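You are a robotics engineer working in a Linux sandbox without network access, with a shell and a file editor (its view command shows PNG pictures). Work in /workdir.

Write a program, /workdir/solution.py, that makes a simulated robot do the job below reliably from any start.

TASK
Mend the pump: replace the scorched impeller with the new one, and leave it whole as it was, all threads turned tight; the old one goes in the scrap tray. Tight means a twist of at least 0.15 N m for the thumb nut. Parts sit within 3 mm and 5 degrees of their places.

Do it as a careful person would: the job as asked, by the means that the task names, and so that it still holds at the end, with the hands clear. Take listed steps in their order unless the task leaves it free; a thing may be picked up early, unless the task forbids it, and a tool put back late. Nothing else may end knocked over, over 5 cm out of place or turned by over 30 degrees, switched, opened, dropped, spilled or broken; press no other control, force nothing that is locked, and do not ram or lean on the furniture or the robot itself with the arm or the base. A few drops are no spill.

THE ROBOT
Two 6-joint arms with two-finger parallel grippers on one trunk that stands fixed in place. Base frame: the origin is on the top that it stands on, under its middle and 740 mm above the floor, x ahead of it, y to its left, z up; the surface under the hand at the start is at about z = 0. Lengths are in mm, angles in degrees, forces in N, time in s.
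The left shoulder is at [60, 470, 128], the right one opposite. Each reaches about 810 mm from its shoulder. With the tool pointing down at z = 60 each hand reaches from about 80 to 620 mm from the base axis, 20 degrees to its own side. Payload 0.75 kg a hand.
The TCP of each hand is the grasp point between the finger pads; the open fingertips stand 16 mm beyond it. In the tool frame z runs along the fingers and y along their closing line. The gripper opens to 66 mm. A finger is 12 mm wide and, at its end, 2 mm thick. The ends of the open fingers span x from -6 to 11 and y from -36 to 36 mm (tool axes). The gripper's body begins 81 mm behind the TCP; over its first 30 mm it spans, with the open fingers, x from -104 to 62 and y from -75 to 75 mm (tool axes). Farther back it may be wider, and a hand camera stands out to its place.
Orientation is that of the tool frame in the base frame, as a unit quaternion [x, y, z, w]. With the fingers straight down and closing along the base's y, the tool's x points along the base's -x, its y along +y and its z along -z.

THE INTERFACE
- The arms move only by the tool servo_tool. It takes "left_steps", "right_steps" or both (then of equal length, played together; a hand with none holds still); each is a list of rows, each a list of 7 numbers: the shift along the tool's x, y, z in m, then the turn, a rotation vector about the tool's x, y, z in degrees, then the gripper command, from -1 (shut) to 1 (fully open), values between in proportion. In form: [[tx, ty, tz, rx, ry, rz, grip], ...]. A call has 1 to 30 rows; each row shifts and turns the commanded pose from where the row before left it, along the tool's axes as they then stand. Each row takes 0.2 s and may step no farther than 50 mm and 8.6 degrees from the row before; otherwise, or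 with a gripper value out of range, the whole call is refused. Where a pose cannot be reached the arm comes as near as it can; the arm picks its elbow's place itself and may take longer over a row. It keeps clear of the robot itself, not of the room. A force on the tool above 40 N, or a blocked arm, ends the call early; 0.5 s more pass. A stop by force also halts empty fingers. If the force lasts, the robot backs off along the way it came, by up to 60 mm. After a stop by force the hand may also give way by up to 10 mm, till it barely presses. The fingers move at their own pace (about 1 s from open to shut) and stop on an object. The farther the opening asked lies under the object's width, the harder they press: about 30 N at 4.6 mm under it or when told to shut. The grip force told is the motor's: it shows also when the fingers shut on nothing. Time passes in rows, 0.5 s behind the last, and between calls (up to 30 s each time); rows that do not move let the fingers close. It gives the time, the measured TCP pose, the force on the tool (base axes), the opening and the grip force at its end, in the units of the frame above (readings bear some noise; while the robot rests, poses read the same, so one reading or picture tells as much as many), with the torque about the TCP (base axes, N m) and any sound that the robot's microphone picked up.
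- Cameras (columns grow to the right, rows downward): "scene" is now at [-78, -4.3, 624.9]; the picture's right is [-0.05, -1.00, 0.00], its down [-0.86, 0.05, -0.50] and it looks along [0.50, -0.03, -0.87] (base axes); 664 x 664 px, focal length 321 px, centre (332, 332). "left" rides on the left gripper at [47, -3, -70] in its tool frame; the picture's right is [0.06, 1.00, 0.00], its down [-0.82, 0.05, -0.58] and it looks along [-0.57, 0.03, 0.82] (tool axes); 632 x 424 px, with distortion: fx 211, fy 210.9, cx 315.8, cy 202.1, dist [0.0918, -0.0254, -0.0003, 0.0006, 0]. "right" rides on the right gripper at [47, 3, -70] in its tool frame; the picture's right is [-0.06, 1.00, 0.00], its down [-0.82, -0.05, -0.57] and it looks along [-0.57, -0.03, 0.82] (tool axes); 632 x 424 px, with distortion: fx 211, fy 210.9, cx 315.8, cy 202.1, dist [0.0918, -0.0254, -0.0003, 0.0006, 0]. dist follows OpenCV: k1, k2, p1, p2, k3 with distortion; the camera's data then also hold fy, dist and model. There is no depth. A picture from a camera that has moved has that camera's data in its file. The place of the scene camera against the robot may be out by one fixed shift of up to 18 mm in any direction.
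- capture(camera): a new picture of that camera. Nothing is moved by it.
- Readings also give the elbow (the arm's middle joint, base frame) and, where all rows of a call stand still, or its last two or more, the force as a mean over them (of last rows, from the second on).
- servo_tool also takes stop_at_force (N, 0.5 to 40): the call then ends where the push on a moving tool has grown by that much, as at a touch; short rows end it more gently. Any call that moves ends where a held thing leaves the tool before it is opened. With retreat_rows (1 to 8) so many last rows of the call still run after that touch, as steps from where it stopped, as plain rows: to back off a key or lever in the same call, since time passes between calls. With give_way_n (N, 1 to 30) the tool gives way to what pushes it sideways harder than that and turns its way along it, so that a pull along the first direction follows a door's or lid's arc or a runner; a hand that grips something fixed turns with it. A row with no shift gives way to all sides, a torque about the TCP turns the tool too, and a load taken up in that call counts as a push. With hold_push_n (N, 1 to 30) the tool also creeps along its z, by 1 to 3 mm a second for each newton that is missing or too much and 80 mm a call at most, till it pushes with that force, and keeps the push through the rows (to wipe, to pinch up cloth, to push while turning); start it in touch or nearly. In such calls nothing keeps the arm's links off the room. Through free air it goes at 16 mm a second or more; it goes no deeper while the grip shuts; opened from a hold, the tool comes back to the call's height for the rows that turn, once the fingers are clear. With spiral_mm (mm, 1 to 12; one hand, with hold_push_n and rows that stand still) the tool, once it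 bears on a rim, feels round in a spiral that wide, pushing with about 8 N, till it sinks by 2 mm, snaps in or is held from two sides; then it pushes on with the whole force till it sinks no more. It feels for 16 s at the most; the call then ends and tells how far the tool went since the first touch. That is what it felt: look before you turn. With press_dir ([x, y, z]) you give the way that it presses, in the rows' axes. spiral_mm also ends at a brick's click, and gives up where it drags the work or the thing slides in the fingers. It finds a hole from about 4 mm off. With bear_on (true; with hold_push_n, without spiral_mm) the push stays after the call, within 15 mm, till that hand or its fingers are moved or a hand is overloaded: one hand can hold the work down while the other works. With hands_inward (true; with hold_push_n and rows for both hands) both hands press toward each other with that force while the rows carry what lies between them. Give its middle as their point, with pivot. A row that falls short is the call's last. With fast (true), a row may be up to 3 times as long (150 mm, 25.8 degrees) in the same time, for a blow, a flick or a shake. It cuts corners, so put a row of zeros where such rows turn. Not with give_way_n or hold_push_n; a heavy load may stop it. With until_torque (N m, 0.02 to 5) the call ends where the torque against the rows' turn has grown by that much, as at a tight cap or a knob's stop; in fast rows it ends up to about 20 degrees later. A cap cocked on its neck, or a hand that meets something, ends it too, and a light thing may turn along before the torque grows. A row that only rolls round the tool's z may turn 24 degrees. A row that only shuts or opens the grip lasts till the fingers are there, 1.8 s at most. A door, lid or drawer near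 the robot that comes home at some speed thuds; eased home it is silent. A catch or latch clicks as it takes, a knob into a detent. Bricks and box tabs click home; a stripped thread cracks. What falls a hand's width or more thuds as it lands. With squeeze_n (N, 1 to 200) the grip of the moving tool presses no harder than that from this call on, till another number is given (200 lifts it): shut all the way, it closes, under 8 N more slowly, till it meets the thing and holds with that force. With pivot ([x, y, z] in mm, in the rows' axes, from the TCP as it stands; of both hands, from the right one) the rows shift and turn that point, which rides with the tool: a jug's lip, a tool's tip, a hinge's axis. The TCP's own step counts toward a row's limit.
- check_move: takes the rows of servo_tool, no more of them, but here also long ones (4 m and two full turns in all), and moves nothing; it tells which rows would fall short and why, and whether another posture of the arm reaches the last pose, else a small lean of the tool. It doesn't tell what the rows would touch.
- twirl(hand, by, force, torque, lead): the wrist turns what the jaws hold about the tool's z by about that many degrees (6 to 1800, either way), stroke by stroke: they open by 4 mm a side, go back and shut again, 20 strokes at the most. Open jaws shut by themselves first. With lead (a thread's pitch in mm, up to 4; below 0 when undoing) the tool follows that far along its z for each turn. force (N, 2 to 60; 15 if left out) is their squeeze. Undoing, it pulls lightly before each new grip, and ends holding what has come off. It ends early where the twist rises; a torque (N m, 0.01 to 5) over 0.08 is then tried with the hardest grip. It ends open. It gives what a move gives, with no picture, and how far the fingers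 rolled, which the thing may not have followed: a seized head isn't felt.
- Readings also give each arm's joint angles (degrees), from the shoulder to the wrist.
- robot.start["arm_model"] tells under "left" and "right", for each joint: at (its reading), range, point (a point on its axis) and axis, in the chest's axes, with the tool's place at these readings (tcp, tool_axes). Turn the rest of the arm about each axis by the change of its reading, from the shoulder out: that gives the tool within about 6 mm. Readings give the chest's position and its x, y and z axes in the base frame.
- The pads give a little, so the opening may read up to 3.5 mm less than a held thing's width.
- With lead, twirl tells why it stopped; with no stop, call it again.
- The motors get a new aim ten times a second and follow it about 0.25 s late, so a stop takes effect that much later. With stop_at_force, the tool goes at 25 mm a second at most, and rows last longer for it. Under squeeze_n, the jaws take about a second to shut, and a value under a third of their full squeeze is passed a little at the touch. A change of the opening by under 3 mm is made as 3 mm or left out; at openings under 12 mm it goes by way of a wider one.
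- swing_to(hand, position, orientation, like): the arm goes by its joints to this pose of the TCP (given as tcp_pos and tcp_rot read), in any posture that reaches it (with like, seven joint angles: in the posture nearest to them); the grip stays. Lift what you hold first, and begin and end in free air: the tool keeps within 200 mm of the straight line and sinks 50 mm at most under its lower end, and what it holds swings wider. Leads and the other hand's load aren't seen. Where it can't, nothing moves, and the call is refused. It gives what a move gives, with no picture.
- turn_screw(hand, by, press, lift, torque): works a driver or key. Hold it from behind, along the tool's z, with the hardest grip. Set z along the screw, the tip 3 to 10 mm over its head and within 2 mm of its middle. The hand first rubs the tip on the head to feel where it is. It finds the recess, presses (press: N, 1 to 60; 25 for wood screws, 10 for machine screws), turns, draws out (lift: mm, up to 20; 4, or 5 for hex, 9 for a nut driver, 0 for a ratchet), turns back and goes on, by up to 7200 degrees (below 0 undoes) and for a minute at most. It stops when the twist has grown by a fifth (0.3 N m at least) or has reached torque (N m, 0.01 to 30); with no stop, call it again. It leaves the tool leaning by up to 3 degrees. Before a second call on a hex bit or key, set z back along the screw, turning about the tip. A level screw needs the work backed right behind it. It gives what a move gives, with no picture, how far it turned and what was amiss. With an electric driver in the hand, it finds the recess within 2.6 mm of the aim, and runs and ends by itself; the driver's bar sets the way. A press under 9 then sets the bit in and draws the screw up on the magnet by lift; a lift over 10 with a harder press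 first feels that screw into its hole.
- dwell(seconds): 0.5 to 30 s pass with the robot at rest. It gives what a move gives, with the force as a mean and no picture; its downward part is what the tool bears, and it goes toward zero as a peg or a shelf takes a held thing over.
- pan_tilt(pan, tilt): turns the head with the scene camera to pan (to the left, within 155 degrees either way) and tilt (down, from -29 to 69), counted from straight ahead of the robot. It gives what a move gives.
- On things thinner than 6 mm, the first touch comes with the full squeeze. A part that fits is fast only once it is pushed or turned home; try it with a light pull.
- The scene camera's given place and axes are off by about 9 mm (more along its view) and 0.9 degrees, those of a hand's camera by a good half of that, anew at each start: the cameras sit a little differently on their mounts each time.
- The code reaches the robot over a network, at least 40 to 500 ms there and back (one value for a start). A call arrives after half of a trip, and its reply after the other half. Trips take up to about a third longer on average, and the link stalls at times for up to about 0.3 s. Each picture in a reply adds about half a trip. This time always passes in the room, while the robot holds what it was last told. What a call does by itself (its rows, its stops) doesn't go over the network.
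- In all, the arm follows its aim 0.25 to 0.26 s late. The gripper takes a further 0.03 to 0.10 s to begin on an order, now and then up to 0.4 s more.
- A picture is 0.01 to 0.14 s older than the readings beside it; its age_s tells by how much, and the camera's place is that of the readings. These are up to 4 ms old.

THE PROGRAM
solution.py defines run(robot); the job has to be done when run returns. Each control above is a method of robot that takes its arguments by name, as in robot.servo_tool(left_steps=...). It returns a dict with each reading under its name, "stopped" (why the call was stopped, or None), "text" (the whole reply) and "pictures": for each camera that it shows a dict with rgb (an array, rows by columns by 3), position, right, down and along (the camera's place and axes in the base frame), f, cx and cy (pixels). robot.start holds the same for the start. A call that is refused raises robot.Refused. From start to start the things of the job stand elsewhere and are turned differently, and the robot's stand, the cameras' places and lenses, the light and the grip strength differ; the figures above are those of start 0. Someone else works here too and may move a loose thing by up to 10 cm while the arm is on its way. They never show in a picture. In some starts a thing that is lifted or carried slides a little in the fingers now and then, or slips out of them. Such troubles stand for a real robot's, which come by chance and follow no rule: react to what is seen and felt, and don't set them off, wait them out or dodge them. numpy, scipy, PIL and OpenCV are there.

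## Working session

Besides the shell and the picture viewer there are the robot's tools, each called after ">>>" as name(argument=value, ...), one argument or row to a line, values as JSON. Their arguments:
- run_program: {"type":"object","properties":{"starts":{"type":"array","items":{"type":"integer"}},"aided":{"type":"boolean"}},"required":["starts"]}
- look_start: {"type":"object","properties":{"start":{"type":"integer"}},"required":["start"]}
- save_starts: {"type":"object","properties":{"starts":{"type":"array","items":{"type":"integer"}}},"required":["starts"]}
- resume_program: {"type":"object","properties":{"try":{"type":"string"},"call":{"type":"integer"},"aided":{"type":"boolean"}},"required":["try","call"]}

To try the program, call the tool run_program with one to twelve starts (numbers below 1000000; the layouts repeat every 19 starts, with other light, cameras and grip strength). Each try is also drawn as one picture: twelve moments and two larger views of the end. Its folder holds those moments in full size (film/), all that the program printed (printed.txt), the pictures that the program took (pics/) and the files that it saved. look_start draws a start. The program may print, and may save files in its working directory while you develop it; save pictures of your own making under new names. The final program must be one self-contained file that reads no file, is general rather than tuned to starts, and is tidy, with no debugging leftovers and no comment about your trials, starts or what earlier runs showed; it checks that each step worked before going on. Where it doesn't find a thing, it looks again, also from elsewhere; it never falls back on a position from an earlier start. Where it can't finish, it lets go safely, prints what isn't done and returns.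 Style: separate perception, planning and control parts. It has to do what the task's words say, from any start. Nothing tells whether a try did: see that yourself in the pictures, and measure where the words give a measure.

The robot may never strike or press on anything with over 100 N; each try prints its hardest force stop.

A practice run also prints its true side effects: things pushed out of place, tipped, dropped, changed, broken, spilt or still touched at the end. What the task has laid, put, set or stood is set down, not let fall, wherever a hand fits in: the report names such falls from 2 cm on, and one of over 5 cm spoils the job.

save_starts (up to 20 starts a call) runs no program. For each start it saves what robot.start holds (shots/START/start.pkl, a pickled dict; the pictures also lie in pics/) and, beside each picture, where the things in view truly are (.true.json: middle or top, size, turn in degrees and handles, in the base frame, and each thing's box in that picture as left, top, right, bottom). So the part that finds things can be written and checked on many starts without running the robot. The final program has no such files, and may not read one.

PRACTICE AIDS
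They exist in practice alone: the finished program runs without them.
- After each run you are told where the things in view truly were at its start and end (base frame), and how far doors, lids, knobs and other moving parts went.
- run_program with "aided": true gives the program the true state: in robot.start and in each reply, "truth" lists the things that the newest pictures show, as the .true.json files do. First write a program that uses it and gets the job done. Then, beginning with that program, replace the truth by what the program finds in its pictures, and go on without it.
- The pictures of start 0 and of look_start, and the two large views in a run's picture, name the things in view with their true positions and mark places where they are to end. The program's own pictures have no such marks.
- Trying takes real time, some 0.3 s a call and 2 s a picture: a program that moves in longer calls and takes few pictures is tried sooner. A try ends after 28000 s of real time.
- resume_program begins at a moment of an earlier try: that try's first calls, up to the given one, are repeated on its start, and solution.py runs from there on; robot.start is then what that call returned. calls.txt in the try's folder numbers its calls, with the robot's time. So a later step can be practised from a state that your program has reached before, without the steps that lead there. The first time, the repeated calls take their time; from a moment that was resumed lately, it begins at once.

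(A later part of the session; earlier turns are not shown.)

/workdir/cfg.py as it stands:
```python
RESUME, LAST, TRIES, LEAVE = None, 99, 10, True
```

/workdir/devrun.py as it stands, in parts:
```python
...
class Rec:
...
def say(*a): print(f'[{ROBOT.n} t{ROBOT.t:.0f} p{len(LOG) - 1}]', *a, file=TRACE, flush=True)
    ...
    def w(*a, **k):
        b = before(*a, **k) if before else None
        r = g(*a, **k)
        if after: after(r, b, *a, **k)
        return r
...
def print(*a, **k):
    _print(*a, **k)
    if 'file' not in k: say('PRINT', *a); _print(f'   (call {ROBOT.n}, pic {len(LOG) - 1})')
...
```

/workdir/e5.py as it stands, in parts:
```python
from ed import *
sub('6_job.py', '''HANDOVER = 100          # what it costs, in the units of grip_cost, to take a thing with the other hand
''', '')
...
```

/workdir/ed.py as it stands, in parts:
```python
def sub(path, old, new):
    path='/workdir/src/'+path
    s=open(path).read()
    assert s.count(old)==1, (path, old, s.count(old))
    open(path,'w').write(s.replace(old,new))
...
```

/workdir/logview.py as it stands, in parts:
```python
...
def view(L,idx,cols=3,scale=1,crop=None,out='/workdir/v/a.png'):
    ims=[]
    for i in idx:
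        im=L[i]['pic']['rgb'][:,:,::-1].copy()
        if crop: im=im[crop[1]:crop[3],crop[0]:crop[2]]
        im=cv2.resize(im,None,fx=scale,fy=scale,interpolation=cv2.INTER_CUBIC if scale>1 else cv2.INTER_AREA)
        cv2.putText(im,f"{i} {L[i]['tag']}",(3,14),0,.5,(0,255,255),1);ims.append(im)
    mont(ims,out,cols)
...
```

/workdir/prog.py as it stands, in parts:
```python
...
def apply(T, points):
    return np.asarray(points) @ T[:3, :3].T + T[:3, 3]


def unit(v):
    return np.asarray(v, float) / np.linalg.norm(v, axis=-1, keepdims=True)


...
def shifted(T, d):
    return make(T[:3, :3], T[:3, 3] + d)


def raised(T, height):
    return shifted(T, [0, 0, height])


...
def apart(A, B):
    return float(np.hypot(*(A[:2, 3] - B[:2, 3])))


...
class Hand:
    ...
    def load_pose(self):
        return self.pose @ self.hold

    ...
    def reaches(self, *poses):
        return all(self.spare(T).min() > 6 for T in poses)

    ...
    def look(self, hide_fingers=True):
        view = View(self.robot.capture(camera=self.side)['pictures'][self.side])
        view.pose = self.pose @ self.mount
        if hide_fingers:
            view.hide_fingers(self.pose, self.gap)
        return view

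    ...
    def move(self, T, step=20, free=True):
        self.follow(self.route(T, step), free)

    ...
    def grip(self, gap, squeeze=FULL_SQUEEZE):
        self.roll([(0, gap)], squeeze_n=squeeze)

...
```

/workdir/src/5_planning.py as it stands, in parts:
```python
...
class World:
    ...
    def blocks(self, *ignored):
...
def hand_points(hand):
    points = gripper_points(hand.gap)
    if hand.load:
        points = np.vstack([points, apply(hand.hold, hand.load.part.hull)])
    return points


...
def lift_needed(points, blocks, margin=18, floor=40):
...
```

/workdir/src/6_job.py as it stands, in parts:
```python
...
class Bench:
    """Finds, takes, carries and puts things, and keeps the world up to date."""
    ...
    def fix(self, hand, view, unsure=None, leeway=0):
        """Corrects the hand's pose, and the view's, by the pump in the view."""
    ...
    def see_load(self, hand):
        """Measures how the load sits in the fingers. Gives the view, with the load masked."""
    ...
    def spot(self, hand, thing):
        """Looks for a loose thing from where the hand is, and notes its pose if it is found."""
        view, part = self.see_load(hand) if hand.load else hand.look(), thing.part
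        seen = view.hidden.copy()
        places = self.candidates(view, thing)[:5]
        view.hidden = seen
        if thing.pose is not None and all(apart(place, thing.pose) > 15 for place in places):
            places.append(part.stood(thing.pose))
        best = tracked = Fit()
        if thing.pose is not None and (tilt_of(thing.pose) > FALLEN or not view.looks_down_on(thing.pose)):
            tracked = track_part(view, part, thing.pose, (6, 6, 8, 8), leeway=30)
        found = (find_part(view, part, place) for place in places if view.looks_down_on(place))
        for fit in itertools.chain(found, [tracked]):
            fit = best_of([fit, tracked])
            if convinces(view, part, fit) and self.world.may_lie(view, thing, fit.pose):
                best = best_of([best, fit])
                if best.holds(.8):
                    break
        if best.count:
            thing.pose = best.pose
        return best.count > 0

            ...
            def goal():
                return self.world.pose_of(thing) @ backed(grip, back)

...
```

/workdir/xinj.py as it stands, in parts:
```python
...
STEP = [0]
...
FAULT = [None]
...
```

```bash
cd /workdir && python - <<'E'
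from ed import *
sub('6_job.py', '''        view, part = self.see_load(hand) if hand.load else hand.look(), thing.part
        seen = view.hidden.copy()
''', '''        view, part = self.see_load(hand) if hand.load else hand.look(), thing.part
        if apart(hand.pose, self.world.pump) < 70:
            self.fix(hand, view)
        seen = view.hidden.copy()
''')
E
cat >> xinj.py <<'E'
_travel2 = Bench.travel
def travel(self, hand, goal, *ignored):
    for f in FAULT[0] or []:
        if f[0] == 'over' and f[1] == STEP[0] and hand.load:
            FAULT[0].remove(f); w = self.world; blocks = w.blocks(hand.load)
            spot = apply(w.pump, [f[2], f[3], 0]); lp = hand.load_pose
            T = shifted(hand.pose, [*(spot - lp[:3, 3])[:2], 0])
            T = raised(T, lift_needed(apply(T, hand_points(hand)), blocks))
            if not hand.reaches(T): say('INJECT unreachable'); break
            _travel2(self, hand, T); say('INJECT', f, hand.load_pose[:3, 3])
            gap = hand.gap; load, hand.load = hand.load, None; hand.grip(gap + 5)
            d = (goal[:3, 3] - T[:3, 3]) * [1, 1, 0]; T = shifted(T, 25 * unit(d + 1e-6))
            hand.move(raised(T, max(12, lift_needed(apply(T, hand_points(hand)), blocks))))
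            hand.load = load; hand.grip(0)
    return _travel2(self, hand, goal, *ignored)
Bench.travel = travel
E
cat > cfg_f.py <<'E'
_rng = np.random.default_rng(5)
def _spot(lo, hi):
    r, a = _rng.uniform(lo, hi), _rng.uniform(0, 2 * np.pi)
    return round(r * np.cos(a)), round(r * np.sin(a))
FAULTS = [[('over', 1, *_spot(18, 32)), ('over', 2, *_spot(30, 65)), ('over', 3, *_spot(0, 32))] for _ in range(12)]
LAST, LEAVE = 4, False
E
rm -rf inj; mkdir inj; ./mk.sh devrun.py cfg.py xinj.py cfg_f.py; python -c "
import numpy as np
exec(open('cfg_f.py').read()); print(FAULTS)"
```

```text
[[('over', 1, 10, -27), ('over', 2, -11, 47), ('over', 3, -1, 1)], [('over', 1, 23, 7), ('over', 2, 32, 0), ('over', 3, 2, 21)], [('over', 1, 24, -4), ('over', 2, 34, -51), ('over', 3, -13, 1)], [('over', 1, 25, 10), ('over', 2, -7, 49), ('over', 3, 26, 11)], [('over', 1, 19, -20), ('over', 2, 30, -23), ('over', 3, 28, 3)], [('over', 1, 28, 0), ('over', 2, -44, 18), ('over', 3, -3, 6)], [('over', 1, -12, 27), ('over', 2, -11, -33), ('over', 3, 4, -14)], [('over', 1, -9, 19), ('over', 2, -58, -3), ('over', 3, 1, 16)], [('over', 1, 17, -7), ('over', 2, 19, -27), ('over', 3, 11, -4)], [('over', 1, 22, -9), ('over', 2, 3, 49), ('over', 3, -11, -21)], [('over', 1, -27, 6), ('over', 2, -24, -29), ('over', 3, -1, -3)], [('over', 1, -19, 19), ('over', 2, 20, 54), ('over', 3, 4, -12)]]
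```

>>> run_program(
  starts=[111,112,113,114,115,116,117,118,119,120,121,135],
  aided=true,
)

```text
start 111: the program ran to its end; ended at 540 s after 211 calls; force stops 0; side effects: none; picture: runs/060_start111/film.png
truly, at the start (base frame, mm): pump housing middle [273.0, -80.0, 113.0], turned -90.0 degrees; new impeller middle [159.0, -28.0, 13.0], turned 77.0 degrees; thumb nut middle [327.0, -80.0, 118.0], turned -90.0 degrees; thumb nut middle [259.0, -36.0, 118.0], turned -90.0 degrees; thumb nut middle [259.0, -123.0, 118.0], turned -90.0 degrees; pump scrap top [281.0, -295.0, 15.0], turned -90.0 degrees; scrap tray middle [281.0, -295.0, 25.0], turned -90.0 degrees; pump motor middle [280.0, -80.0, 67.0], turned -90.0 degrees; pump leaflet middle [613.0, -329.0, 133.0], turned -89.0 degrees; pump job board middle [341.0, -80.0, 17.0], turned -90.0 degrees
truly, at the end (base frame, mm): pump housing middle [272.0, -80.0, 113.0], turned -89.0 degrees; new impeller middle [158.0, -28.0, 13.0], turned 77.0 degrees; thumb nut middle [440.0, -63.0, 18.0], turned 177.0 degrees; thumb nut middle [510.0, -201.0, 13.0], turned 144.0 degrees; thumb nut middle [259.0, -124.0, 118.0], turned -89.0 degrees; pump scrap top [281.0, -295.0, 15.0], turned -90.0 degrees; scrap tray middle [281.0, -295.0, 25.0], turned -90.0 degrees; pump motor middle [279.0, -80.0, 67.0], turned -89.0 degrees; pump job board middle [341.0, -80.0, 17.0], turned -90.0 degrees
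0 find the pump call 0 | FAULT [('over', 1, 19, -20), ('over', 2, 30, -23), ('over', 3, 28, 3)]
1 take off nut 1 call 12 | the thumb nut slipped out of the fingers; trying again
   (call 64, pic 22)
2 take off nut 2 call 98 | the thumb nut slipped out of the fingers; trying again
   (call 152, pic 47)
the right arm was stopped: out of reach; trying again
   (call 171, pic 54)
the right arm was stopped: out of reach; trying again
   (call 176, pic 54)
the right arm was stopped: out of reach; trying again
   (call 181, pic 54)
the right arm was stopped: out of reach; trying again
   (call 186, pic 54)
the right arm was stopped: out of reach; trying again
   (call 191, pic 54)
the right arm was stopped: out of reach; trying again
   (call 196, pic 54)
the right arm was stopped: out of reach; trying again
   (call 201, pic 54)
the right arm was stopped: out of reach; trying again
   (call 206, pic 54)
GIVING UP the right arm was stopped: out of reach
   (call 211, pic 54)

start 112: the program ran to its end; ended at 792 s after 426 calls; force stops 0; side effects: none; picture: runs/060_start112/film.png
truly, at the start (base frame, mm): pump housing middle [273.0, 20.0, 113.0], turned -90.0 degrees; new impeller middle [280.0, 200.0, 20.0], turned 152.0 degrees; thumb nut middle [327.0, 20.0, 118.0], turned -90.0 degrees; thumb nut middle [259.0, 64.0, 118.0], turned -90.0 degrees; thumb nut middle [259.0, -23.0, 118.0], turned -90.0 degrees; scorched impeller middle [279.0, 20.0, 98.0], turned -90.0 degrees; pump scrap top [281.0, -195.0, 15.0], turned -90.0 degrees; pump motor middle [280.0, 20.0, 67.0], turned -90.0 degrees; pump job board middle [341.0, 20.0, 17.0], turned -90.0 degrees; scrap tray middle [281.0, -195.0, 25.0], turned -90.0 degrees; pump leaflet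 middle [613.0, -238.0, 133.0], turned -91.0 degrees
truly, at the end (base frame, mm): pump housing middle [273.0, 21.0, 113.0], turned -90.0 degrees; new impeller middle [280.0, 200.0, 20.0], turned 152.0 degrees; thumb nut middle [380.0, 137.0, 18.0], turned -13.0 degrees; thumb nut middle [425.0, 54.0, 18.0], turned -94.0 degrees; thumb nut middle [449.0, 127.0, 18.0], turned 126.0 degrees; pump scrap top [281.0, -195.0, 15.0], turned -90.0 degrees; pump job board middle [341.0, 20.0, 17.0], turned -90.0 degrees; pump motor middle [280.0, 21.0, 67.0], turned -90.0 degrees; scrap tray middle [281.0, -195.0, 25.0], turned -90.0 degrees; pump leaflet middle [613.0, -238.0, 133.0], turned -91.0 degrees
0 find the pump call 0 | FAULT [('over', 1, 22, -9), ('over', 2, 3, 49), ('over', 3, -11, -21)]
1 take off nut 1 call 12 | the thumb nut slipped out of the fingers; trying again
   (call 81, pic 24)
2 take off nut 2 call 198 | the thumb nut slipped out of the fingers; trying again
   (call 265, pic 70)
3 take off nut 3 call 295 | the thumb nut slipped out of the fingers; trying again
   (call 347, pic 94)
DONE 791.9 969
   (call 426, pic 109)

start 113: the program ran to its end; ended at 962 s after 500 calls; force stops 0; side effects: none; picture: runs/060_start113/film.png
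truly, at the start (base frame, mm): pump housing middle [273.0, 20.0, 113.0], turned -90.0 degrees; new impeller middle [178.0, 132.0, 18.0], turned -4.0 degrees; thumb nut middle [327.0, 20.0, 118.0], turned -90.0 degrees; thumb nut middle [259.0, 64.0, 118.0], turned -90.0 degrees; thumb nut middle [259.0, -23.0, 118.0], turned -90.0 degrees; scorched impeller middle [279.0, 20.0, 98.0], turned -90.0 degrees; pump scrap top [281.0, -195.0, 15.0], turned -90.0 degrees; scrap tray middle [281.0, -195.0, 25.0], turned -90.0 degrees; pump motor middle [280.0, 20.0, 67.0], turned -90.0 degrees; pump job board middle [341.0, 20.0, 17.0], turned -90.0 degrees; pump leaflet middle [611.0, -250.0, 133.0], turned -90.0 degrees
truly, at the end (base frame, mm): pump housing middle [272.0, 20.0, 113.0], turned -89.0 degrees; new impeller middle [177.0, 132.0, 17.0], turned -4.0 degrees; thumb nut middle [426.0, 54.0, 18.0], turned 90.0 degrees; thumb nut middle [266.0, 225.0, 18.0], turned -133.0 degrees; thumb nut middle [296.0, 282.0, 18.0], turned 16.0 degrees; pump scrap top [281.0, -195.0, 15.0], turned -90.0 degrees; pump motor middle [279.0, 20.0, 67.0], turned -89.0 degrees; pump job board middle [341.0, 20.0, 17.0], turned -90.0 degrees; scrap tray middle [281.0, -195.0, 25.0], turned -90.0 degrees; pump leaflet middle [611.0, -250.0, 133.0], turned -90.0 degrees
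0 find the pump call 0 | FAULT [('over', 1, -9, 19), ('over', 2, -58, -3), ('over', 3, 1, 16)]
1 take off nut 1 call 12 | the thumb nut slipped out of the fingers; trying again
   (call 66, pic 23)
2 take off nut 2 call 207 | the thumb nut slipped out of the fingers; trying again
   (call 273, pic 69)
3 take off nut 3 call 367 | the thumb nut slipped out of the fingers; trying again
   (call 443, pic 107)
DONE 961.7 1125
   (call 500, pic 120)

start 114: the program ran to its end; ended at 657 s after 331 calls; force stops 0; side effects: none; picture: runs/060_start114/film.png
truly, at the start (base frame, mm): pump housing middle [273.0, 20.0, 113.0], turned -90.0 degrees; new impeller middle [230.0, 237.0, 20.0], turned 24.0 degrees; thumb nut middle [327.0, 20.0, 118.0], turned -90.0 degrees; thumb nut middle [259.0, 64.0, 118.0], turned -90.0 degrees; thumb nut middle [259.0, -23.0, 118.0], turned -90.0 degrees; pump scrap top [281.0, -195.0, 15.0], turned -90.0 degrees; pump motor middle [280.0, 20.0, 67.0], turned -90.0 degrees; scrap tray middle [281.0, -195.0, 25.0], turned -90.0 degrees; pump job board middle [341.0, 20.0, 17.0], turned -90.0 degrees; pump leaflet middle [611.0, -250.0, 133.0], turned -90.0 degrees
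truly, at the end (base frame, mm): pump housing middle [273.0, 20.0, 113.0], turned -90.0 degrees; new impeller middle [230.0, 237.0, 20.0], turned 24.0 degrees; thumb nut middle [426.0, 58.0, 18.0], turned -167.0 degrees; thumb nut middle [297.0, 278.0, 18.0], turned -97.0 degrees; thumb nut middle [358.0, 304.0, 18.0], turned 12.0 degrees; pump scrap top [281.0, -195.0, 15.0], turned -90.0 degrees; pump job board middle [341.0, 20.0, 17.0], turned -90.0 degrees; pump motor middle [279.0, 21.0, 67.0], turned -89.0 degrees; scrap tray middle [281.0, -195.0, 25.0], turned -90.0 degrees; pump leaflet middle [611.0, -250.0, 133.0], turned -90.0 degrees
0 find the pump call 0 | FAULT [('over', 1, 25, 10), ('over', 2, -7, 49), ('over', 3, 26, 11)]
1 take off nut 1 call 12 | the thumb nut slipped out of the fingers; trying again
   (call 80, pic 22)
2 take off nut 2 call 130 | the thumb nut slipped out of the fingers; trying again
   (call 184, pic 48)
3 take off nut 3 call 219 | the thumb nut slipped out of the fingers; trying again
   (call 293, pic 74)
DONE 656.9 822
   (call 331, pic 83)

start 115: the program ran to its end; ended at 501 s after 214 calls; force stops 0; side effects: none; picture: runs/060_start115/film.png
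truly, at the start (base frame, mm): pump housing middle [273.0, -80.0, 113.0], turned -90.0 degrees; new impeller middle [203.0, 127.0, 20.0], turned 153.0 degrees; thumb nut middle [327.0, -80.0, 118.0], turned -90.0 degrees; thumb nut middle [259.0, -37.0, 118.0], turned -90.0 degrees; thumb nut middle [259.0, -124.0, 118.0], turned -90.0 degrees; pump scrap top [281.0, -295.0, 15.0], turned -90.0 degrees; pump motor middle [280.0, -80.0, 67.0], turned -90.0 degrees; pump job board middle [341.0, -80.0, 17.0], turned -90.0 degrees; scrap tray middle [281.0, -295.0, 25.0], turned -90.0 degrees; pump leaflet middle [615.0, -415.0, 133.0], turned -90.0 degrees
truly, at the end (base frame, mm): pump housing middle [274.0, -80.0, 113.0], turned -89.0 degrees; new impeller middle [203.0, 127.0, 20.0], turned 154.0 degrees; thumb nut middle [426.0, -47.0, 18.0], turned -126.0 degrees; thumb nut middle [80.0, -187.0, 11.0], turned -103.0 degrees; thumb nut middle [260.0, -124.0, 118.0], turned -89.0 degrees; pump scrap top [281.0, -295.0, 15.0], turned -90.0 degrees; scrap tray middle [281.0, -295.0, 25.0], turned -90.0 degrees; pump job board middle [341.0, -80.0, 17.0], turned -90.0 degrees; pump motor middle [281.0, -80.0, 67.0], turned -89.0 degrees; pump leaflet middle [615.0, -415.0, 133.0], turned -90.0 degrees
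0 find the pump call 0 | FAULT [('over', 1, -27, 6), ('over', 2, -24, -29), ('over', 3, -1, -3)]
1 take off nut 1 call 12 | the thumb nut slipped out of the fingers; trying again
   (call 68, pic 22)
2 take off nut 2 call 97 | the thumb nut slipped out of the fingers; trying again
   (call 155, pic 46)
GIVING UP the thumb nut is not found
   (call 214, pic 72)

start 116: the program ran to its end; ended at 1015 s after 545 calls; force stops 0; side effects: none; picture: runs/060_start116/film.png
truly, at the start (base frame, mm): pump housing middle [273.0, -130.0, 113.0], turned -90.0 degrees; new impeller middle [191.0, 83.0, 20.0], turned 159.0 degrees; thumb nut middle [327.0, -130.0, 118.0], turned -90.0 degrees; thumb nut middle [259.0, -86.0, 118.0], turned -90.0 degrees; thumb nut middle [259.0, -173.0, 118.0], turned -90.0 degrees; pump scrap top [281.0, -345.0, 15.0], turned -90.0 degrees; scrap tray middle [281.0, -345.0, 25.0], turned -90.0 degrees; pump leaflet middle [611.0, -400.0, 133.0], turned -90.0 degrees; pump motor middle [280.0, -130.0, 67.0], turned -90.0 degrees; pump job board middle [341.0, -130.0, 17.0], turned -90.0 degrees
truly, at the end (base frame, mm): pump housing middle [273.0, -120.0, 113.0], turned -86.0 degrees; new impeller middle [191.0, 84.0, 20.0], turned 159.0 degrees; thumb nut middle [427.0, -159.0, 18.0], turned -168.0 degrees; thumb nut middle [387.0, -236.0, 18.0], turned 152.0 degrees; thumb nut middle [406.0, -298.0, 18.0], turned 67.0 degrees; pump scrap top [281.0, -344.0, 15.0], turned -90.0 degrees; scrap tray middle [281.0, -344.0, 25.0], turned -90.0 degrees; pump job board middle [341.0, -129.0, 17.0], turned -90.0 degrees; pump motor middle [280.0, -120.0, 67.0], turned -86.0 degrees; pump leaflet middle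 [611.0, -400.0, 133.0], turned -90.0 degrees
0 find the pump call 0 | FAULT [('over', 1, -12, 27), ('over', 2, -11, -33), ('over', 3, 4, -14)]
1 take off nut 1 call 12 | the thumb nut slipped out of the fingers; trying again
   (call 83, pic 23)
the fingers do not get round the thumb nut; trying again
   (call 127, pic 31)
the fingers do not get round the thumb nut; trying again
   (call 203, pic 46)
2 take off nut 2 call 261 | the thumb nut slipped out of the fingers; trying again
   (call 314, pic 76)
3 take off nut 3 call 349 | the thumb nut slipped out of the fingers; trying again
   (call 400, pic 103)
the fingers do not get round the thumb nut; trying again
   (call 426, pic 109)
the fingers do not get round the thumb nut; trying again
   (call 456, pic 115)
DONE 1014.2 1214
   (call 545, pic 133)

start 117: the program ran to its end; ended at 930 s after 405 calls; force stops 0; side effects: none; picture: runs/060_start117/film.png
truly, at the start (base frame, mm): pump housing middle [273.0, -130.0, 113.0], turned -90.0 degrees; new impeller middle [158.0, -56.0, 13.0], turned -51.0 degrees; thumb nut middle [327.0, -130.0, 118.0], turned -90.0 degrees; thumb nut middle [259.0, -86.0, 118.0], turned -90.0 degrees; thumb nut middle [259.0, -173.0, 118.0], turned -90.0 degrees; pump scrap top [281.0, -345.0, 15.0], turned -90.0 degrees; scrap tray middle [281.0, -345.0, 25.0], turned -90.0 degrees; pump motor middle [280.0, -130.0, 67.0], turned -90.0 degrees; pump job board middle [341.0, -130.0, 17.0], turned -90.0 degrees; pump leaflet middle [611.0, -400.0, 133.0], turned -90.0 degrees
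truly, at the end (base frame, mm): pump housing middle [273.0, -130.0, 113.0], turned -90.0 degrees; new impeller middle [159.0, -56.0, 9.0], turned -51.0 degrees; thumb nut middle [426.0, -89.0, 18.0], turned 176.0 degrees; thumb nut middle [385.0, -19.0, 18.0], turned 53.0 degrees; thumb nut middle [326.0, 17.0, 18.0], turned -94.0 degrees; pump scrap top [281.0, -345.0, 15.0], turned -90.0 degrees; pump job board middle [341.0, -130.0, 17.0], turned -90.0 degrees; pump motor middle [280.0, -130.0, 67.0], turned -90.0 degrees; scrap tray middle [281.0, -345.0, 25.0], turned -90.0 degrees
0 find the pump call 0 | FAULT [('over', 1, -19, 19), ('over', 2, 20, 54), ('over', 3, 4, -12)]
1 take off nut 1 call 12 | the thumb nut slipped out of the fingers; trying again
   (call 67, pic 22)
2 take off nut 2 call 98 | the thumb nut slipped out of the fingers; trying again
   (call 158, pic 47)
the right arm was stopped: out of reach; trying again
   (call 165, pic 48)
3 take off nut 3 call 232 | the thumb nut slipped out of the fingers; trying again
   (call 286, pic 77)
DONE 930.1 1176
   (call 405, pic 103)

start 118: the program ran to its end; ended at 570 s after 224 calls; force stops 0; side effects: none; picture: runs/060_start118/film.png
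truly, at the start (base frame, mm): pump housing middle [273.0, 20.0, 113.0], turned -90.0 degrees; new impeller middle [166.0, 72.0, 14.0], turned -67.0 degrees; thumb nut middle [327.0, 20.0, 118.0], turned -90.0 degrees; thumb nut middle [259.0, 64.0, 118.0], turned -90.0 degrees; thumb nut middle [259.0, -23.0, 118.0], turned -90.0 degrees; scorched impeller middle [279.0, 20.0, 98.0], turned -90.0 degrees; pump scrap top [281.0, -195.0, 15.0], turned -90.0 degrees; scrap tray middle [281.0, -195.0, 25.0], turned -90.0 degrees; pump motor middle [280.0, 20.0, 67.0], turned -90.0 degrees; pump job board middle [341.0, 20.0, 17.0], turned -90.0 degrees; pump leaflet middle [611.0, -250.0, 133.0], turned -90.0 degrees
truly, at the end (base frame, mm): pump housing middle [273.0, 20.0, 113.0], turned -90.0 degrees; new impeller middle [165.0, 72.0, 14.0], turned -68.0 degrees; thumb nut middle [424.0, 53.0, 18.0], turned -174.0 degrees; thumb nut middle [545.0, 44.0, 11.0], turned -69.0 degrees; thumb nut middle [259.0, -23.0, 118.0], turned -90.0 degrees; pump scrap top [281.0, -195.0, 15.0], turned -90.0 degrees; pump leaflet middle [611.0, -250.0, 133.0], turned -90.0 degrees; scrap tray middle [281.0, -195.0, 25.0], turned -90.0 degrees; pump job board middle [341.0, 20.0, 17.0], turned -90.0 degrees; pump motor middle [280.0, 20.0, 67.0], turned -90.0 degrees
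0 find the pump call 0 | FAULT [('over', 1, 10, -27), ('over', 2, -11, 47), ('over', 3, -1, 1)]
1 take off nut 1 call 12 | the thumb nut slipped out of the fingers; trying again
   (call 64, pic 22)
2 take off nut 2 call 104 | the thumb nut slipped out of the fingers; trying again
   (call 161, pic 46)
GIVING UP the thumb nut is not found
   (call 224, pic 71)

start 119: the program ran to its end; ended at 703 s after 403 calls; force stops 0; side effects: none; picture: runs/060_start119/film.png
truly, at the start (base frame, mm): pump housing middle [273.0, 20.0, 113.0], turned -90.0 degrees; new impeller middle [246.0, 152.0, 20.0], turned -61.0 degrees; thumb nut middle [327.0, 20.0, 118.0], turned -90.0 degrees; thumb nut middle [259.0, 64.0, 118.0], turned -90.0 degrees; thumb nut middle [259.0, -23.0, 118.0], turned -90.0 degrees; scorched impeller middle [279.0, 20.0, 98.0], turned -90.0 degrees; pump scrap top [281.0, -195.0, 15.0], turned -90.0 degrees; pump motor middle [280.0, 20.0, 67.0], turned -90.0 degrees; pump job board middle [341.0, 20.0, 17.0], turned -90.0 degrees; scrap tray middle [281.0, -195.0, 25.0], turned -90.0 degrees; pump leaflet middle [617.0, -271.0, 133.0], turned -89.0 degrees
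truly, at the end (base frame, mm): pump housing middle [273.0, 21.0, 113.0], turned -89.0 degrees; new impeller middle [246.0, 152.0, 20.0], turned -61.0 degrees; thumb nut middle [428.0, 62.0, 18.0], turned -12.0 degrees; thumb nut middle [265.0, 232.0, 18.0], turned -147.0 degrees; thumb nut middle [296.0, 293.0, 18.0], turned -172.0 degrees; pump scrap top [281.0, -195.0, 15.0], turned -90.0 degrees; pump motor middle [280.0, 21.0, 67.0], turned -89.0 degrees; pump job board middle [341.0, 20.0, 17.0], turned -90.0 degrees; scrap tray middle [281.0, -195.0, 25.0], turned -90.0 degrees; pump leaflet middle [617.0, -271.0, 133.0], turned -89.0 degrees
0 find the pump call 0 | FAULT [('over', 1, 24, -4), ('over', 2, 34, -51), ('over', 3, -13, 1)]
1 take off nut 1 call 12 | the thumb nut slipped out of the fingers; trying again
   (call 96, pic 22)
2 take off nut 2 call 208 | 3 take off nut 3 call 279 | the thumb nut slipped out of the fingers; trying again
   (call 345, pic 84)
DONE 703.2 901
   (call 403, pic 98)

start 120: the program ran to its end; ended at 704 s after 302 calls; force stops 0; side effects: none; picture: runs/060_start120/film.png
truly, at the start (base frame, mm): pump housing middle [273.0, -130.0, 113.0], turned -90.0 degrees; new impeller middle [231.0, 47.0, 20.0], turned 16.0 degrees; thumb nut middle [327.0, -130.0, 118.0], turned -90.0 degrees; thumb nut middle [259.0, -86.0, 118.0], turned -90.0 degrees; thumb nut middle [259.0, -173.0, 118.0], turned -90.0 degrees; pump scrap top [281.0, -345.0, 15.0], turned -90.0 degrees; scrap tray middle [281.0, -345.0, 25.0], turned -90.0 degrees; pump motor middle [280.0, -130.0, 67.0], turned -90.0 degrees; pump leaflet middle [617.0, -405.0, 133.0], turned -90.0 degrees; pump job board middle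 [341.0, -130.0, 17.0], turned -90.0 degrees
truly, at the end (base frame, mm): pump housing middle [274.0, -130.0, 113.0], turned -91.0 degrees; new impeller middle [231.0, 47.0, 20.0], turned 16.0 degrees; thumb nut middle [388.0, -224.0, 18.0], turned 92.0 degrees; thumb nut middle [426.0, -147.0, 18.0], turned 133.0 degrees; thumb nut middle [279.0, -129.0, 146.0], turned 176.0 degrees; pump scrap top [281.0, -345.0, 15.0], turned -90.0 degrees; pump motor middle [280.0, -130.0, 67.0], turned -91.0 degrees; pump job board middle [341.0, -130.0, 17.0], turned -90.0 degrees; scrap tray middle [281.0, -345.0, 25.0], turned -90.0 degrees; pump leaflet middle [617.0, -405.0, 133.0], turned -90.0 degrees
0 find the pump call 0 | FAULT [('over', 1, 28, 0), ('over', 2, -44, 18), ('over', 3, -3, 6)]
1 take off nut 1 call 12 | the thumb nut slipped out of the fingers; trying again
   (call 69, pic 22)
2 take off nut 2 call 104 | the thumb nut slipped out of the fingers; trying again
   (call 163, pic 49)
3 take off nut 3 call 212 | the thumb nut slipped out of the fingers; trying again
   (call 276, pic 79)
GIVING UP the thumb nut is out of reach
   (call 302, pic 90)

start 121: the program ran to its end; ended at 1181 s after 565 calls; force stops 0; side effects: none; picture: runs/060_start121/film.png
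truly, at the start (base frame, mm): pump housing middle [273.0, 20.0, 113.0], turned -90.0 degrees; new impeller middle [240.0, 134.0, 20.0], turned -136.0 degrees; thumb nut middle [327.0, 20.0, 118.0], turned -90.0 degrees; thumb nut middle [259.0, 63.0, 118.0], turned -90.0 degrees; thumb nut middle [259.0, -24.0, 118.0], turned -90.0 degrees; pump scrap top [281.0, -195.0, 15.0], turned -90.0 degrees; pump motor middle [280.0, 20.0, 67.0], turned -90.0 degrees; scrap tray middle [281.0, -195.0, 25.0], turned -90.0 degrees; pump job board middle [341.0, 20.0, 17.0], turned -90.0 degrees; pump leaflet middle [613.0, -257.0, 133.0], turned -90.0 degrees
truly, at the end (base frame, mm): pump housing middle [272.0, 21.0, 113.0], turned -89.0 degrees; new impeller middle [240.0, 134.0, 20.0], turned -135.0 degrees; thumb nut middle [422.0, 53.0, 18.0], turned -117.0 degrees; thumb nut middle [279.0, 221.0, 18.0], turned 100.0 degrees; thumb nut middle [315.0, 277.0, 18.0], turned -70.0 degrees; pump scrap top [281.0, -195.0, 15.0], turned -90.0 degrees; pump motor middle [279.0, 21.0, 67.0], turned -89.0 degrees; pump job board middle [341.0, 20.0, 17.0], turned -90.0 degrees; scrap tray middle [281.0, -195.0, 25.0], turned -90.0 degrees; pump leaflet middle [613.0, -257.0, 133.0], turned -90.0 degrees
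0 find the pump call 0 | FAULT [('over', 1, 17, -7), ('over', 2, 19, -27), ('over', 3, 11, -4)]
1 take off nut 1 call 14 | the thumb nut slipped out of the fingers; trying again
   (call 76, pic 23)
2 take off nut 2 call 238 | the thumb nut slipped out of the fingers; trying again
   (call 294, pic 76)
3 take off nut 3 call 388 | the thumb nut slipped out of the fingers; trying again
   (call 452, pic 115)
the fingers do not get round the thumb nut; trying again
   (call 499, pic 126)
DONE 1180.4 1284
   (call 565, pic 142)

start 135: the program ran to its end; ended at 855 s after 465 calls; force stops 0; side effects: none; picture: runs/060_start135/film.png
truly, at the start (base frame, mm): pump housing middle [273.0, -130.0, 113.0], turned -90.0 degrees; new impeller middle [191.0, 83.0, 20.0], turned 159.0 degrees; thumb nut middle [327.0, -130.0, 118.0], turned -90.0 degrees; thumb nut middle [259.0, -86.0, 118.0], turned -90.0 degrees; thumb nut middle [259.0, -173.0, 118.0], turned -90.0 degrees; pump scrap top [281.0, -345.0, 15.0], turned -90.0 degrees; scrap tray middle [281.0, -345.0, 25.0], turned -90.0 degrees; pump motor middle [280.0, -130.0, 67.0], turned -90.0 degrees; pump leaflet middle [611.0, -400.0, 133.0], turned -90.0 degrees; pump job board middle [341.0, -130.0, 17.0], turned -90.0 degrees
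truly, at the end (base frame, mm): pump housing middle [273.0, -130.0, 113.0], turned -90.0 degrees; new impeller middle [191.0, 83.0, 20.0], turned 159.0 degrees; thumb nut middle [426.0, -153.0, 18.0], turned -48.0 degrees; thumb nut middle [396.0, -222.0, 18.0], turned 62.0 degrees; thumb nut middle [404.0, -294.0, 18.0], turned -166.0 degrees; pump scrap top [281.0, -345.0, 15.0], turned -90.0 degrees; scrap tray middle [281.0, -345.0, 25.0], turned -90.0 degrees; pump job board middle [341.0, -130.0, 17.0], turned -90.0 degrees; pump motor middle [280.0, -130.0, 67.0], turned -90.0 degrees; pump leaflet middle [611.0, -400.0, 133.0], turned -90.0 degrees
0 find the pump call 0 | FAULT [('over', 1, 23, 7), ('over', 2, 32, 0), ('over', 3, 2, 21)]
1 take off nut 1 call 12 | the thumb nut slipped out of the fingers; trying again
   (call 63, pic 22)
the fingers do not get round the thumb nut; trying again
   (call 145, pic 38)
2 take off nut 2 call 206 | the thumb nut slipped out of the fingers; trying again
   (call 261, pic 68)
3 take off nut 3 call 316 | the thumb nut slipped out of the fingers; trying again
   (call 366, pic 102)
DONE 854.5 1093
   (call 465, pic 127)
```

```bash
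cd /workdir; for s in 111 120; do echo "=== $s"; n=$(grep -n "INJECT" runs/060_start$s/trace.txt | tail -1 | cut -d: -f1); tail -n +$n runs/060_start$s/trace.txt | cut -c1-200 | head -85; done
```

```text
=== 111
[149 t374 p47] INJECT ('over', 2, 30, -23) [ 311.8  -103.58  161.32]
[150 t375 p47] REPLY None ['heard: thud']
[150 t375 p47]   roll 1 (0, 26.6) True twist -0.05 r tip [ 311.79 -103.79  165.99] F[3.2 3.6 1.6] gap 26.5
[151 t377 p47]   follow 2 r tip [ 324.54 -124.96  177.76] F[2.3 3.6 0.1] gap 26.5 err [0.24 0.08 1.4 ] j [ 53.  15.  77.  -2.  88. -13.]
[152 t378 p47] PRINT the thumb nut slipped out of the fingers; trying again
[152 t378 p47] RECOVER
[154 t381 p47]   roll 1 (0, 26.6) True twist 0.0 r tip [ 324.06 -127.65  178.4 ] F[-0.9 -0.7 -1. ] gap 27.0
[155 t384 p47]   follow 12 r tip [ 323.41 -127.51  225.08] F[-3.3 -2.8 -1.9] gap 27.0 err [-0.62  0.08  1.67] j [ 53.  15.  68.  -1.  98. -14.]
[155 t384 p47] PICK_UP
[155 t384 p47] ENGAGE
[155 t384 p47] REST
[156 t402 p47]   roll 1 (0, 32) True twist 0.0 r tip [ 324.56 -126.91  225.29] F[-1.5 -1.1 -0.5] gap 32.0
[157 t408 p47]   follow 23 r tip [ 340.6  -143.16   67.16] F[ 0.7 -0.7  1.3] gap 32.0 err [ 1.39 -0.8   3.3 ] j [36. 20. 96. 30. 70. 71.]
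[158 t408 p48]     find thumb nut 0.71 59 [ 338.46 -139.01   50.83  120.81    1.46 -132.17]
[158 t408 p48]     colour 0.0
[158 t408 p48] SEARCH
[158 t408 p48] REST
[158 t408 p48] REST
[159 t414 p48]   follow 21 r tip [ 266.15 -389.75  233.58] F[-0.5  1.  -2.2] gap 32.0 err [-4.09 -0.05  3.58] j [ 22. -28. 112.  -1.  93.  24.]
[160 t414 p49] ENGAGE
[160 t414 p49] REST
[161 t421 p49]   follow 26 r tip [ 504.95 -196.14   87.37] F[-5.2 -1.9 -1.3] gap 32.0 err [-0.78 -0.58 -4.03] j [  32.   35.   61.   -2.   83. -146.]
[162 t421 p50]     find thumb nut 0.7 59 [ 298.5  -155.47   45.67  -59.81   74.43   60.16]
[162 t421 p50]     colour 0.0
[162 t421 p50] ENGAGE
[162 t421 p50] REST
[163 t425 p50]   follow 11 r tip [ 323.19 -126.35  139.18] F[ 2.3  3.  -0.6] gap 32.0 err [-0.86  1.04 -1.82] j [  53.   15.   84.   -2.   81. -125.]
[164 t425 p51]     pump 0 0.77 234 [-0.78 -1.15 -0.33 -0.54  0.19  0.05]
[164 t425 p51]     find thumb nut 0.64 53 [ 324.75 -137.02   31.42   -0.67   98.66    0.66]
[164 t425 p51]     colour 0.0
[164 t425 p51] ENGAGE
[164 t425 p51] REST
[165 t428 p51]   follow 4 r tip [330.67 -79.85 138.02] F[-2.  -3.5 -1. ] gap 32.0 err [ 0.31 -0.02 -2.98] j [  56.   24.   70.   -2.   86. -122.]
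[166 t428 p52]     pump 0 0.88 240 [-0.94 -0.71 -0.01  0.1   0.15 -0.23]
[166 t428 p52]     find thumb nut 0.78 45 [ 295.46 -127.85   46.67   36.74   86.04  -36.11]
[166 t428 p52]     colour 0.0
[166 t428 p52] ENGAGE
[166 t428 p52] REST
[167 t431 p52]   follow 3 r tip [305.73 -81.92 159.25] F[2.7 3.6 0.7] gap 32.0 err [1.42 0.72 0.01] j [  59.   21.   72.   -2.   89. -120.]
[168 t431 p53]     pump 0 0.85 261 [ 1.32  1.06 -0.04  0.05 -0.23 -0.14]
[168 t431 p53]     find thumb nut 0.66 60 [ 343.14 -132.64   39.52 -123.45    0.7   130.34]
[168 t431 p53]     colour 0.0
[168 t431 p53] ENGAGE
[168 t431 p53] REST
[169 t433 p53]   follow 3 r tip [ 263.59 -123.43  159.63] F[1.4 3.4 0.6] gap 32.0 err [0.54 1.39 0.39] j [  61.    9.   89.   -2.   83. -117.]
[170 t433 p54]     pump 0 0.76 285 [ 0.32  0.46  0.65 -0.04  0.01  0.37]
[170 t433 p54]     find thumb nut 0.81 30 [ 200.51 -440.51   24.64 -116.54   22.66  114.26]
[170 t433 p54]     colour 0.38
[170 t433 p54] ENGAGE
[170 t433 p54] REST
[171 t442 p54] PRINT the right arm was stopped: out of reach; trying again
[171 t442 p54] RECOVER
[173 t444 p54]   roll 1 (0, 41.7) True twist -0.17 r tip [ 188.07 -364.51   53.31] F[4.1 8.3 0. ] gap 40.6
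[174 t448 p54]   follow 12 r tip [ 187.93 -367.73   98.34] F[ 0.4  0.  -2.2] gap 41.6 err [-0.23 -3.39  0.03] j [ 83. -30. 149. -33.  79. -64.]
[174 t448 p54] PICK_UP
[174 t448 p54] ENGAGE
[174 t448 p54] REST
[175 t453 p54]   roll 1 (0, 32) True twist 0.01 r tip [ 188.06 -367.12  100.39] F[ 0.4  1.6 -0.8] gap 31.7
[176 t454 p54] PRINT the right arm was stopped: out of reach; trying again
[176 t454 p54] RECOVER
[178 t456 p54]   roll 1 (0, 41.7) True twist -0.05 r tip [ 184.88 -382.79   73.26] F[0.8 6.6 2.5] gap 40.8
[179 t460 p54]   follow 12 r tip [ 184.57 -384.45  116.88] F[ 0.1 -0.2 -1.6] gap 41.6 err [-0.39 -1.78 -1.39] j [ 87. -37. 150. -34.  85. -63.]
[179 t460 p54] PICK_UP
[179 t460 p54] ENGAGE
[179 t460 p54] REST
[180 t465 p54]   roll 1 (0, 32) True twist 0.01 r tip [ 184.42 -384.72  118.29] F[ 0.3  0.  -1.4] gap 31.7
[181 t466 p54] PRINT the right arm was stopped: out of reach; trying again
[181 t466 p54] RECOVER
[183 t468 p54]   roll 1 (0, 41.7) True twist -0.02 r tip [ 180.64 -398.56   82.82] F[2.7 5.6 3.9] gap 40.8
[184 t472 p54]   follow 12 r tip [ 180.99 -401.45  122.9 ] F[-1.3  0.8 -1.7] gap 41.6 err [ 0.27 -3.03 -4.93] j [ 91. -42. 152. -35.  90. -62.]
[184 t472 p54] PICK_UP
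[184 t472 p54] ENGAGE
[184 t472 p54] REST
[185 t477 p54]   roll 1 (0, 32) True twist 0.01 r tip [ 181.37 -401.28  124.36] F[-0.8  0.2 -2.1] gap 31.7
[186 t478 p54] PRINT the right arm was stopped: out of reach; trying again
[186 t478 p54] RECOVER
[188 t480 p54]   roll 1 (0, 41.7) True twist -0.41 r tip [ 180.38 -408.03   99.51] F[0.2 6.6 4.4] gap 40.6
[189 t484 p54]   follow 12 r tip [ 180.59 -410.62  141.56] F[ 1.   1.  -2.6] gap 41.6 err [ 0.25 -2.69 -2.89] j [ 92. -46. 150. -35.  95. -64.]
[189 t484 p54] PICK_UP
[189 t484 p54] ENGAGE
[189 t484 p54] REST
[190 t489 p54]   roll 1 (0, 32) True twist 0.03 r tip [ 180.95 -410.88  142.76] F[-0.8 -0.7 -0.9] gap 31.7
[191 t490 p54] PRINT the right arm was stopped: out of reach; trying again
[191 t490 p54] RECOVER
[193 t493 p54]   roll 1 (0, 41.7) True twist -0.02 r tip [ 178.87 -416.69  117.09] F[0.6 0.4 1.4] gap 41.6
=== 120
[273 t614 p79] INJECT ('over', 3, -3, 6) [ 273.7  -114.58  155.61]
[274 t615 p79]   roll 1 (0, 26.6) True twist 0.0 r tip [ 273.51 -113.95  160.77] F[-0.7 -2.3 -1.8] gap 26.6
[275 t617 p79]   follow 2 r tip [ 287.87 -133.53  174.79] F[ 0.7  1.2 -1.4] gap 26.6 err [-0.35  2.01 -1.68] j [57.  8. 87. -1. 83. 43.]
[276 t618 p79] PRINT the thumb nut slipped out of the fingers; trying again
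[276 t618 p79] RECOVER
[278 t621 p79]   roll 1 (0, 26.6) True twist -0.01 r tip [ 289.03 -133.89  176.09] F[0.  1.  0.3] gap 26.9
[279 t624 p79]   follow 12 r tip [ 289.19 -133.94  221.2 ] F[-1.2 -3.2 -2.2] gap 26.9 err [ 0.21 -0.01  0.1 ] j [56.  8. 78. -1. 92. 43.]
[279 t624 p79] PICK_UP
[279 t624 p79] ENGAGE
[279 t624 p79] REST
[280 t638 p79]   roll 1 (0, 32) True twist 0.01 r tip [ 290.41 -131.85  221.89] F[1.9 1.8 1.4] gap 31.9
[281 t641 p79]   follow 10 r tip [ 293.8  -136.6   156.49] F[-0.2  0.4  2.2] gap 31.9 err [ 1.99 -0.35 -1.25] j [ 56.   8.  90.  -1.  79. 105.]
[282 t641 p80]     pump 0 0.76 271 [ 1.26 -1.07  0.2   0.01  0.03 -0.44]
[282 t641 p80]     find thumb nut 0.74 67 [ 274.03 -127.52   71.87  -11.7    87.4    12.11]
[282 t641 p80]     colour 0.72
[282 t641 p80]     find thumb nut 0.58 50 [ 277.99 -120.59  114.84  -12.39   86.4    13.62]
[282 t641 p80]     colour 0.65
[282 t641 p80]     find thumb nut 0.64 54 [ 277.93 -126.39  104.65  119.16   11.34 -123.6 ]
[282 t641 p80]     colour 0.52
[282 t641 p80]     find thumb nut 0.58 43 [ 265.88 -130.98  120.67  -11.41   86.22   12.11]
[282 t641 p80]     colour 0.57
[282 t641 p80]     track thumb nut 0.5 34 [-0.02  0.09  0.29 -0.27  0.06 -0.01]
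[282 t641 p80]     track thumb nut 0.41 39 [-0.09  0.07  0.01 -0.26 -0.21  0.  ]
[282 t641 p80]     find thumb nut 0.41 39 [ 275.32 -119.32  155.83  126.93  126.95   -0.42]
[282 t641 p80] SEARCH
[282 t641 p80] REST
[282 t641 p80] REST
[283 t650 p80]   follow 15 r tip [ 268.21 -387.91  231.78] F[ 0.5  0.2 -1.8] gap 31.9 err [-2.02  1.82  1.78] j [ 20. -28. 113.   1.  91.  25.]
[284 t650 p81] ENGAGE
[284 t650 p81] REST
[285 t655 p81]   follow 14 r tip [ 273.05 -120.51  158.01] F[-1.7 -2.7 -0.7] gap 31.9 err [ 0.18 -1.27 -1.23] j [59.  9. 89. -1. 80. 19.]
[286 t655 p82]     pump 0 0.65 230 [-0.39  0.27 -0.63  0.17  0.14 -0.39]
[286 t655 p82]     track thumb nut 0.57 47 [  6.44  20.34   2.36   3.62 -12.4   -5.87]
[286 t655 p82]     track thumb nut 0.61 43 [ 0.03  0.01 -0.13 -0.09 -0.07 -0.02]
[286 t655 p82]     find thumb nut 0.61 43 [ 272.04 -124.58  146.85   -0.11   -0.04   36.92]
[286 t655 p82]     colour 0.7
[286 t655 p82]     find thumb nut 0.53 44 [ 277.28 -101.52  115.54   37.51   86.61  -36.05]
[286 t655 p82]     colour 0.6
[286 t655 p82]     find thumb nut 0.51 43 [ 277.5  -101.27  114.79   37.28   86.82  -35.8 ]
[286 t655 p82]     colour 0.6
[286 t655 p82]     find thumb nut 0.56 41 [ 299.34 -128.75   87.3   -78.65   66.47   91.28]
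[286 t655 p82]     colour 0.6
[286 t655 p82]     find thumb nut 0.84 38 [ 360.45 -113.04   11.28 -101.91   50.1    90.6 ]
[286 t655 p82]     colour 0.0
[286 t655 p82]     colour 0.6
[286 t655 p82] ENGAGE
[286 t655 p82] REST
[287 t660 p82]   follow 2 r tip [ 273.33 -123.18  189.33] F[ 0.6  0.3 -2.3] gap 31.9 err [ 1.38  1.39 -3.52] j [59.  8. 85. -1. 85. 12.]
[288 t660 p83]     pump 0 0.7 279 [-0.11  0.45 -0.64 -0.15 -0.03  0.12]
[288 t660 p83]     track thumb nut 0.63 45 [ 0.09 -0.04 -0.04 -0.19 -0.46 -0.  ]
[288 t660 p83]     track thumb nut 0.46 45 [-0.09  0.    0.1  -0.19 -0.45  0.  ]
[288 t660 p83]     find thumb nut 0.46 45 [ 272.89 -124.48  164.24  -90.17  155.09   -1.23]
[288 t660 p83]     track thumb nut 0.51 37 [-0.    0.06 -0.31  0.27  0.07  0.  ]
[288 t660 p83]     find thumb nut 0.51 37 [ 287.15 -114.63   98.35    0.28   -0.08   60.36]
[288 t660 p83]     track thumb nut 0.53 38 [ 0.05  0.12 -0.52  0.27  0.06  0.  ]
[288 t660 p83]     find thumb nut 0.53 38 [ 287.17 -114.62   98.31    0.28   -0.09   60.37]
[288 t660 p83]     find thumb nut 0.59 48 [ 302.31 -116.48  103.45   25.25   78.4   -28.78]
[288 t660 p83]     colour 0.0
[288 t660 p83]     find thumb nut 0.77 58 [263.06 -54.37  35.51  60.82  88.85 -37.77]
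[288 t660 p83]     colour 0.0
[288 t660 p83] SEARCH
[288 t660 p83] REST
[288 t660 p83] REST
[289 t666 p83]   follow 14 r tip [ 268.29 -389.4   231.82] F[ 0.7 -0.2 -1.7] gap 31.9 err [-1.96  0.4   1.82] j [ 20. -28. 113.   1.  91.  24.]
[290 t666 p84] ENGAGE
[290 t666 p84] REST
[291 t671 p84]   follow 14 r tip [ 274.16 -118.08  178.17] F[-2.8 -2.9 -0.9] gap 31.9 err [ 1.25  1.19 -0.7 ] j [59.  9. 85. -1. 83. 19.]
[292 t671 p85]     pump 0 0.66 266 [-0.09  0.04  0.73  0.21  0.04  0.27]
[292 t671 p85]     track thumb nut 0.63 45 [ 0.06 -0.07  0.05 -0.32 -0.33 -0.01]
[292 t671 p85]     track thumb nut 0.46 45 [-0.    0.03 -0.05 -0.2  -0.2   0.  ]
[292 t671 p85]     find thumb nut 0.46 45 [ 272.3  -124.03  165.61  -42.37  174.54   -1.  ]
[292 t671 p85]     track thumb nut 0.44 32 [ 0.08  0.03  0.04 -0.05 -0.17 -0.  ]
[292 t671 p85]     find thumb nut 0.44 32 [ 289.88 -118.18   98.93   -0.1    -0.15   33.31]
[292 t671 p85]     find thumb nut 0.54 37 [ 310.15 -132.72  113.59 -110.24   46.56   92.1 ]
[292 t671 p85]     find thumb nut 0.76 60 [279.44 -94.31  92.96  45.87  83.53 -44.16]
[292 t671 p85]     colour 0.55
[292 t671 p85] SEARCH
[292 t671 p85] REST
[292 t671 p85] REST
[293 t679 p85]   follow 14 r tip [ 269.41 -386.69  234.22] F[ 0.8  0.1 -1.8] gap 31.9 err [-0.76  3.16  4.22] j [ 20. -27. 112.   1.  92.  25.]
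[294 t679 p86] ENGAGE
[294 t679 p86] REST
[295 t684 p86]   follow 14 r tip [ 271.61 -122.3   157.01] F[-0.8 -2.9 -1.1] gap 31.9 err [-1.27 -2.99 -2.23] j [59.  8. 90. -1. 79. 19.]
[296 t684 p87]     pump 0 0.65 225 [-0.28 -0.88 -0.2  -0.17 -0.02 -0.02]
[296 t684 p87]     track thumb nut 0.47 27 [-0.31 15.59  0.93  3.03  1.68  5.48]
```

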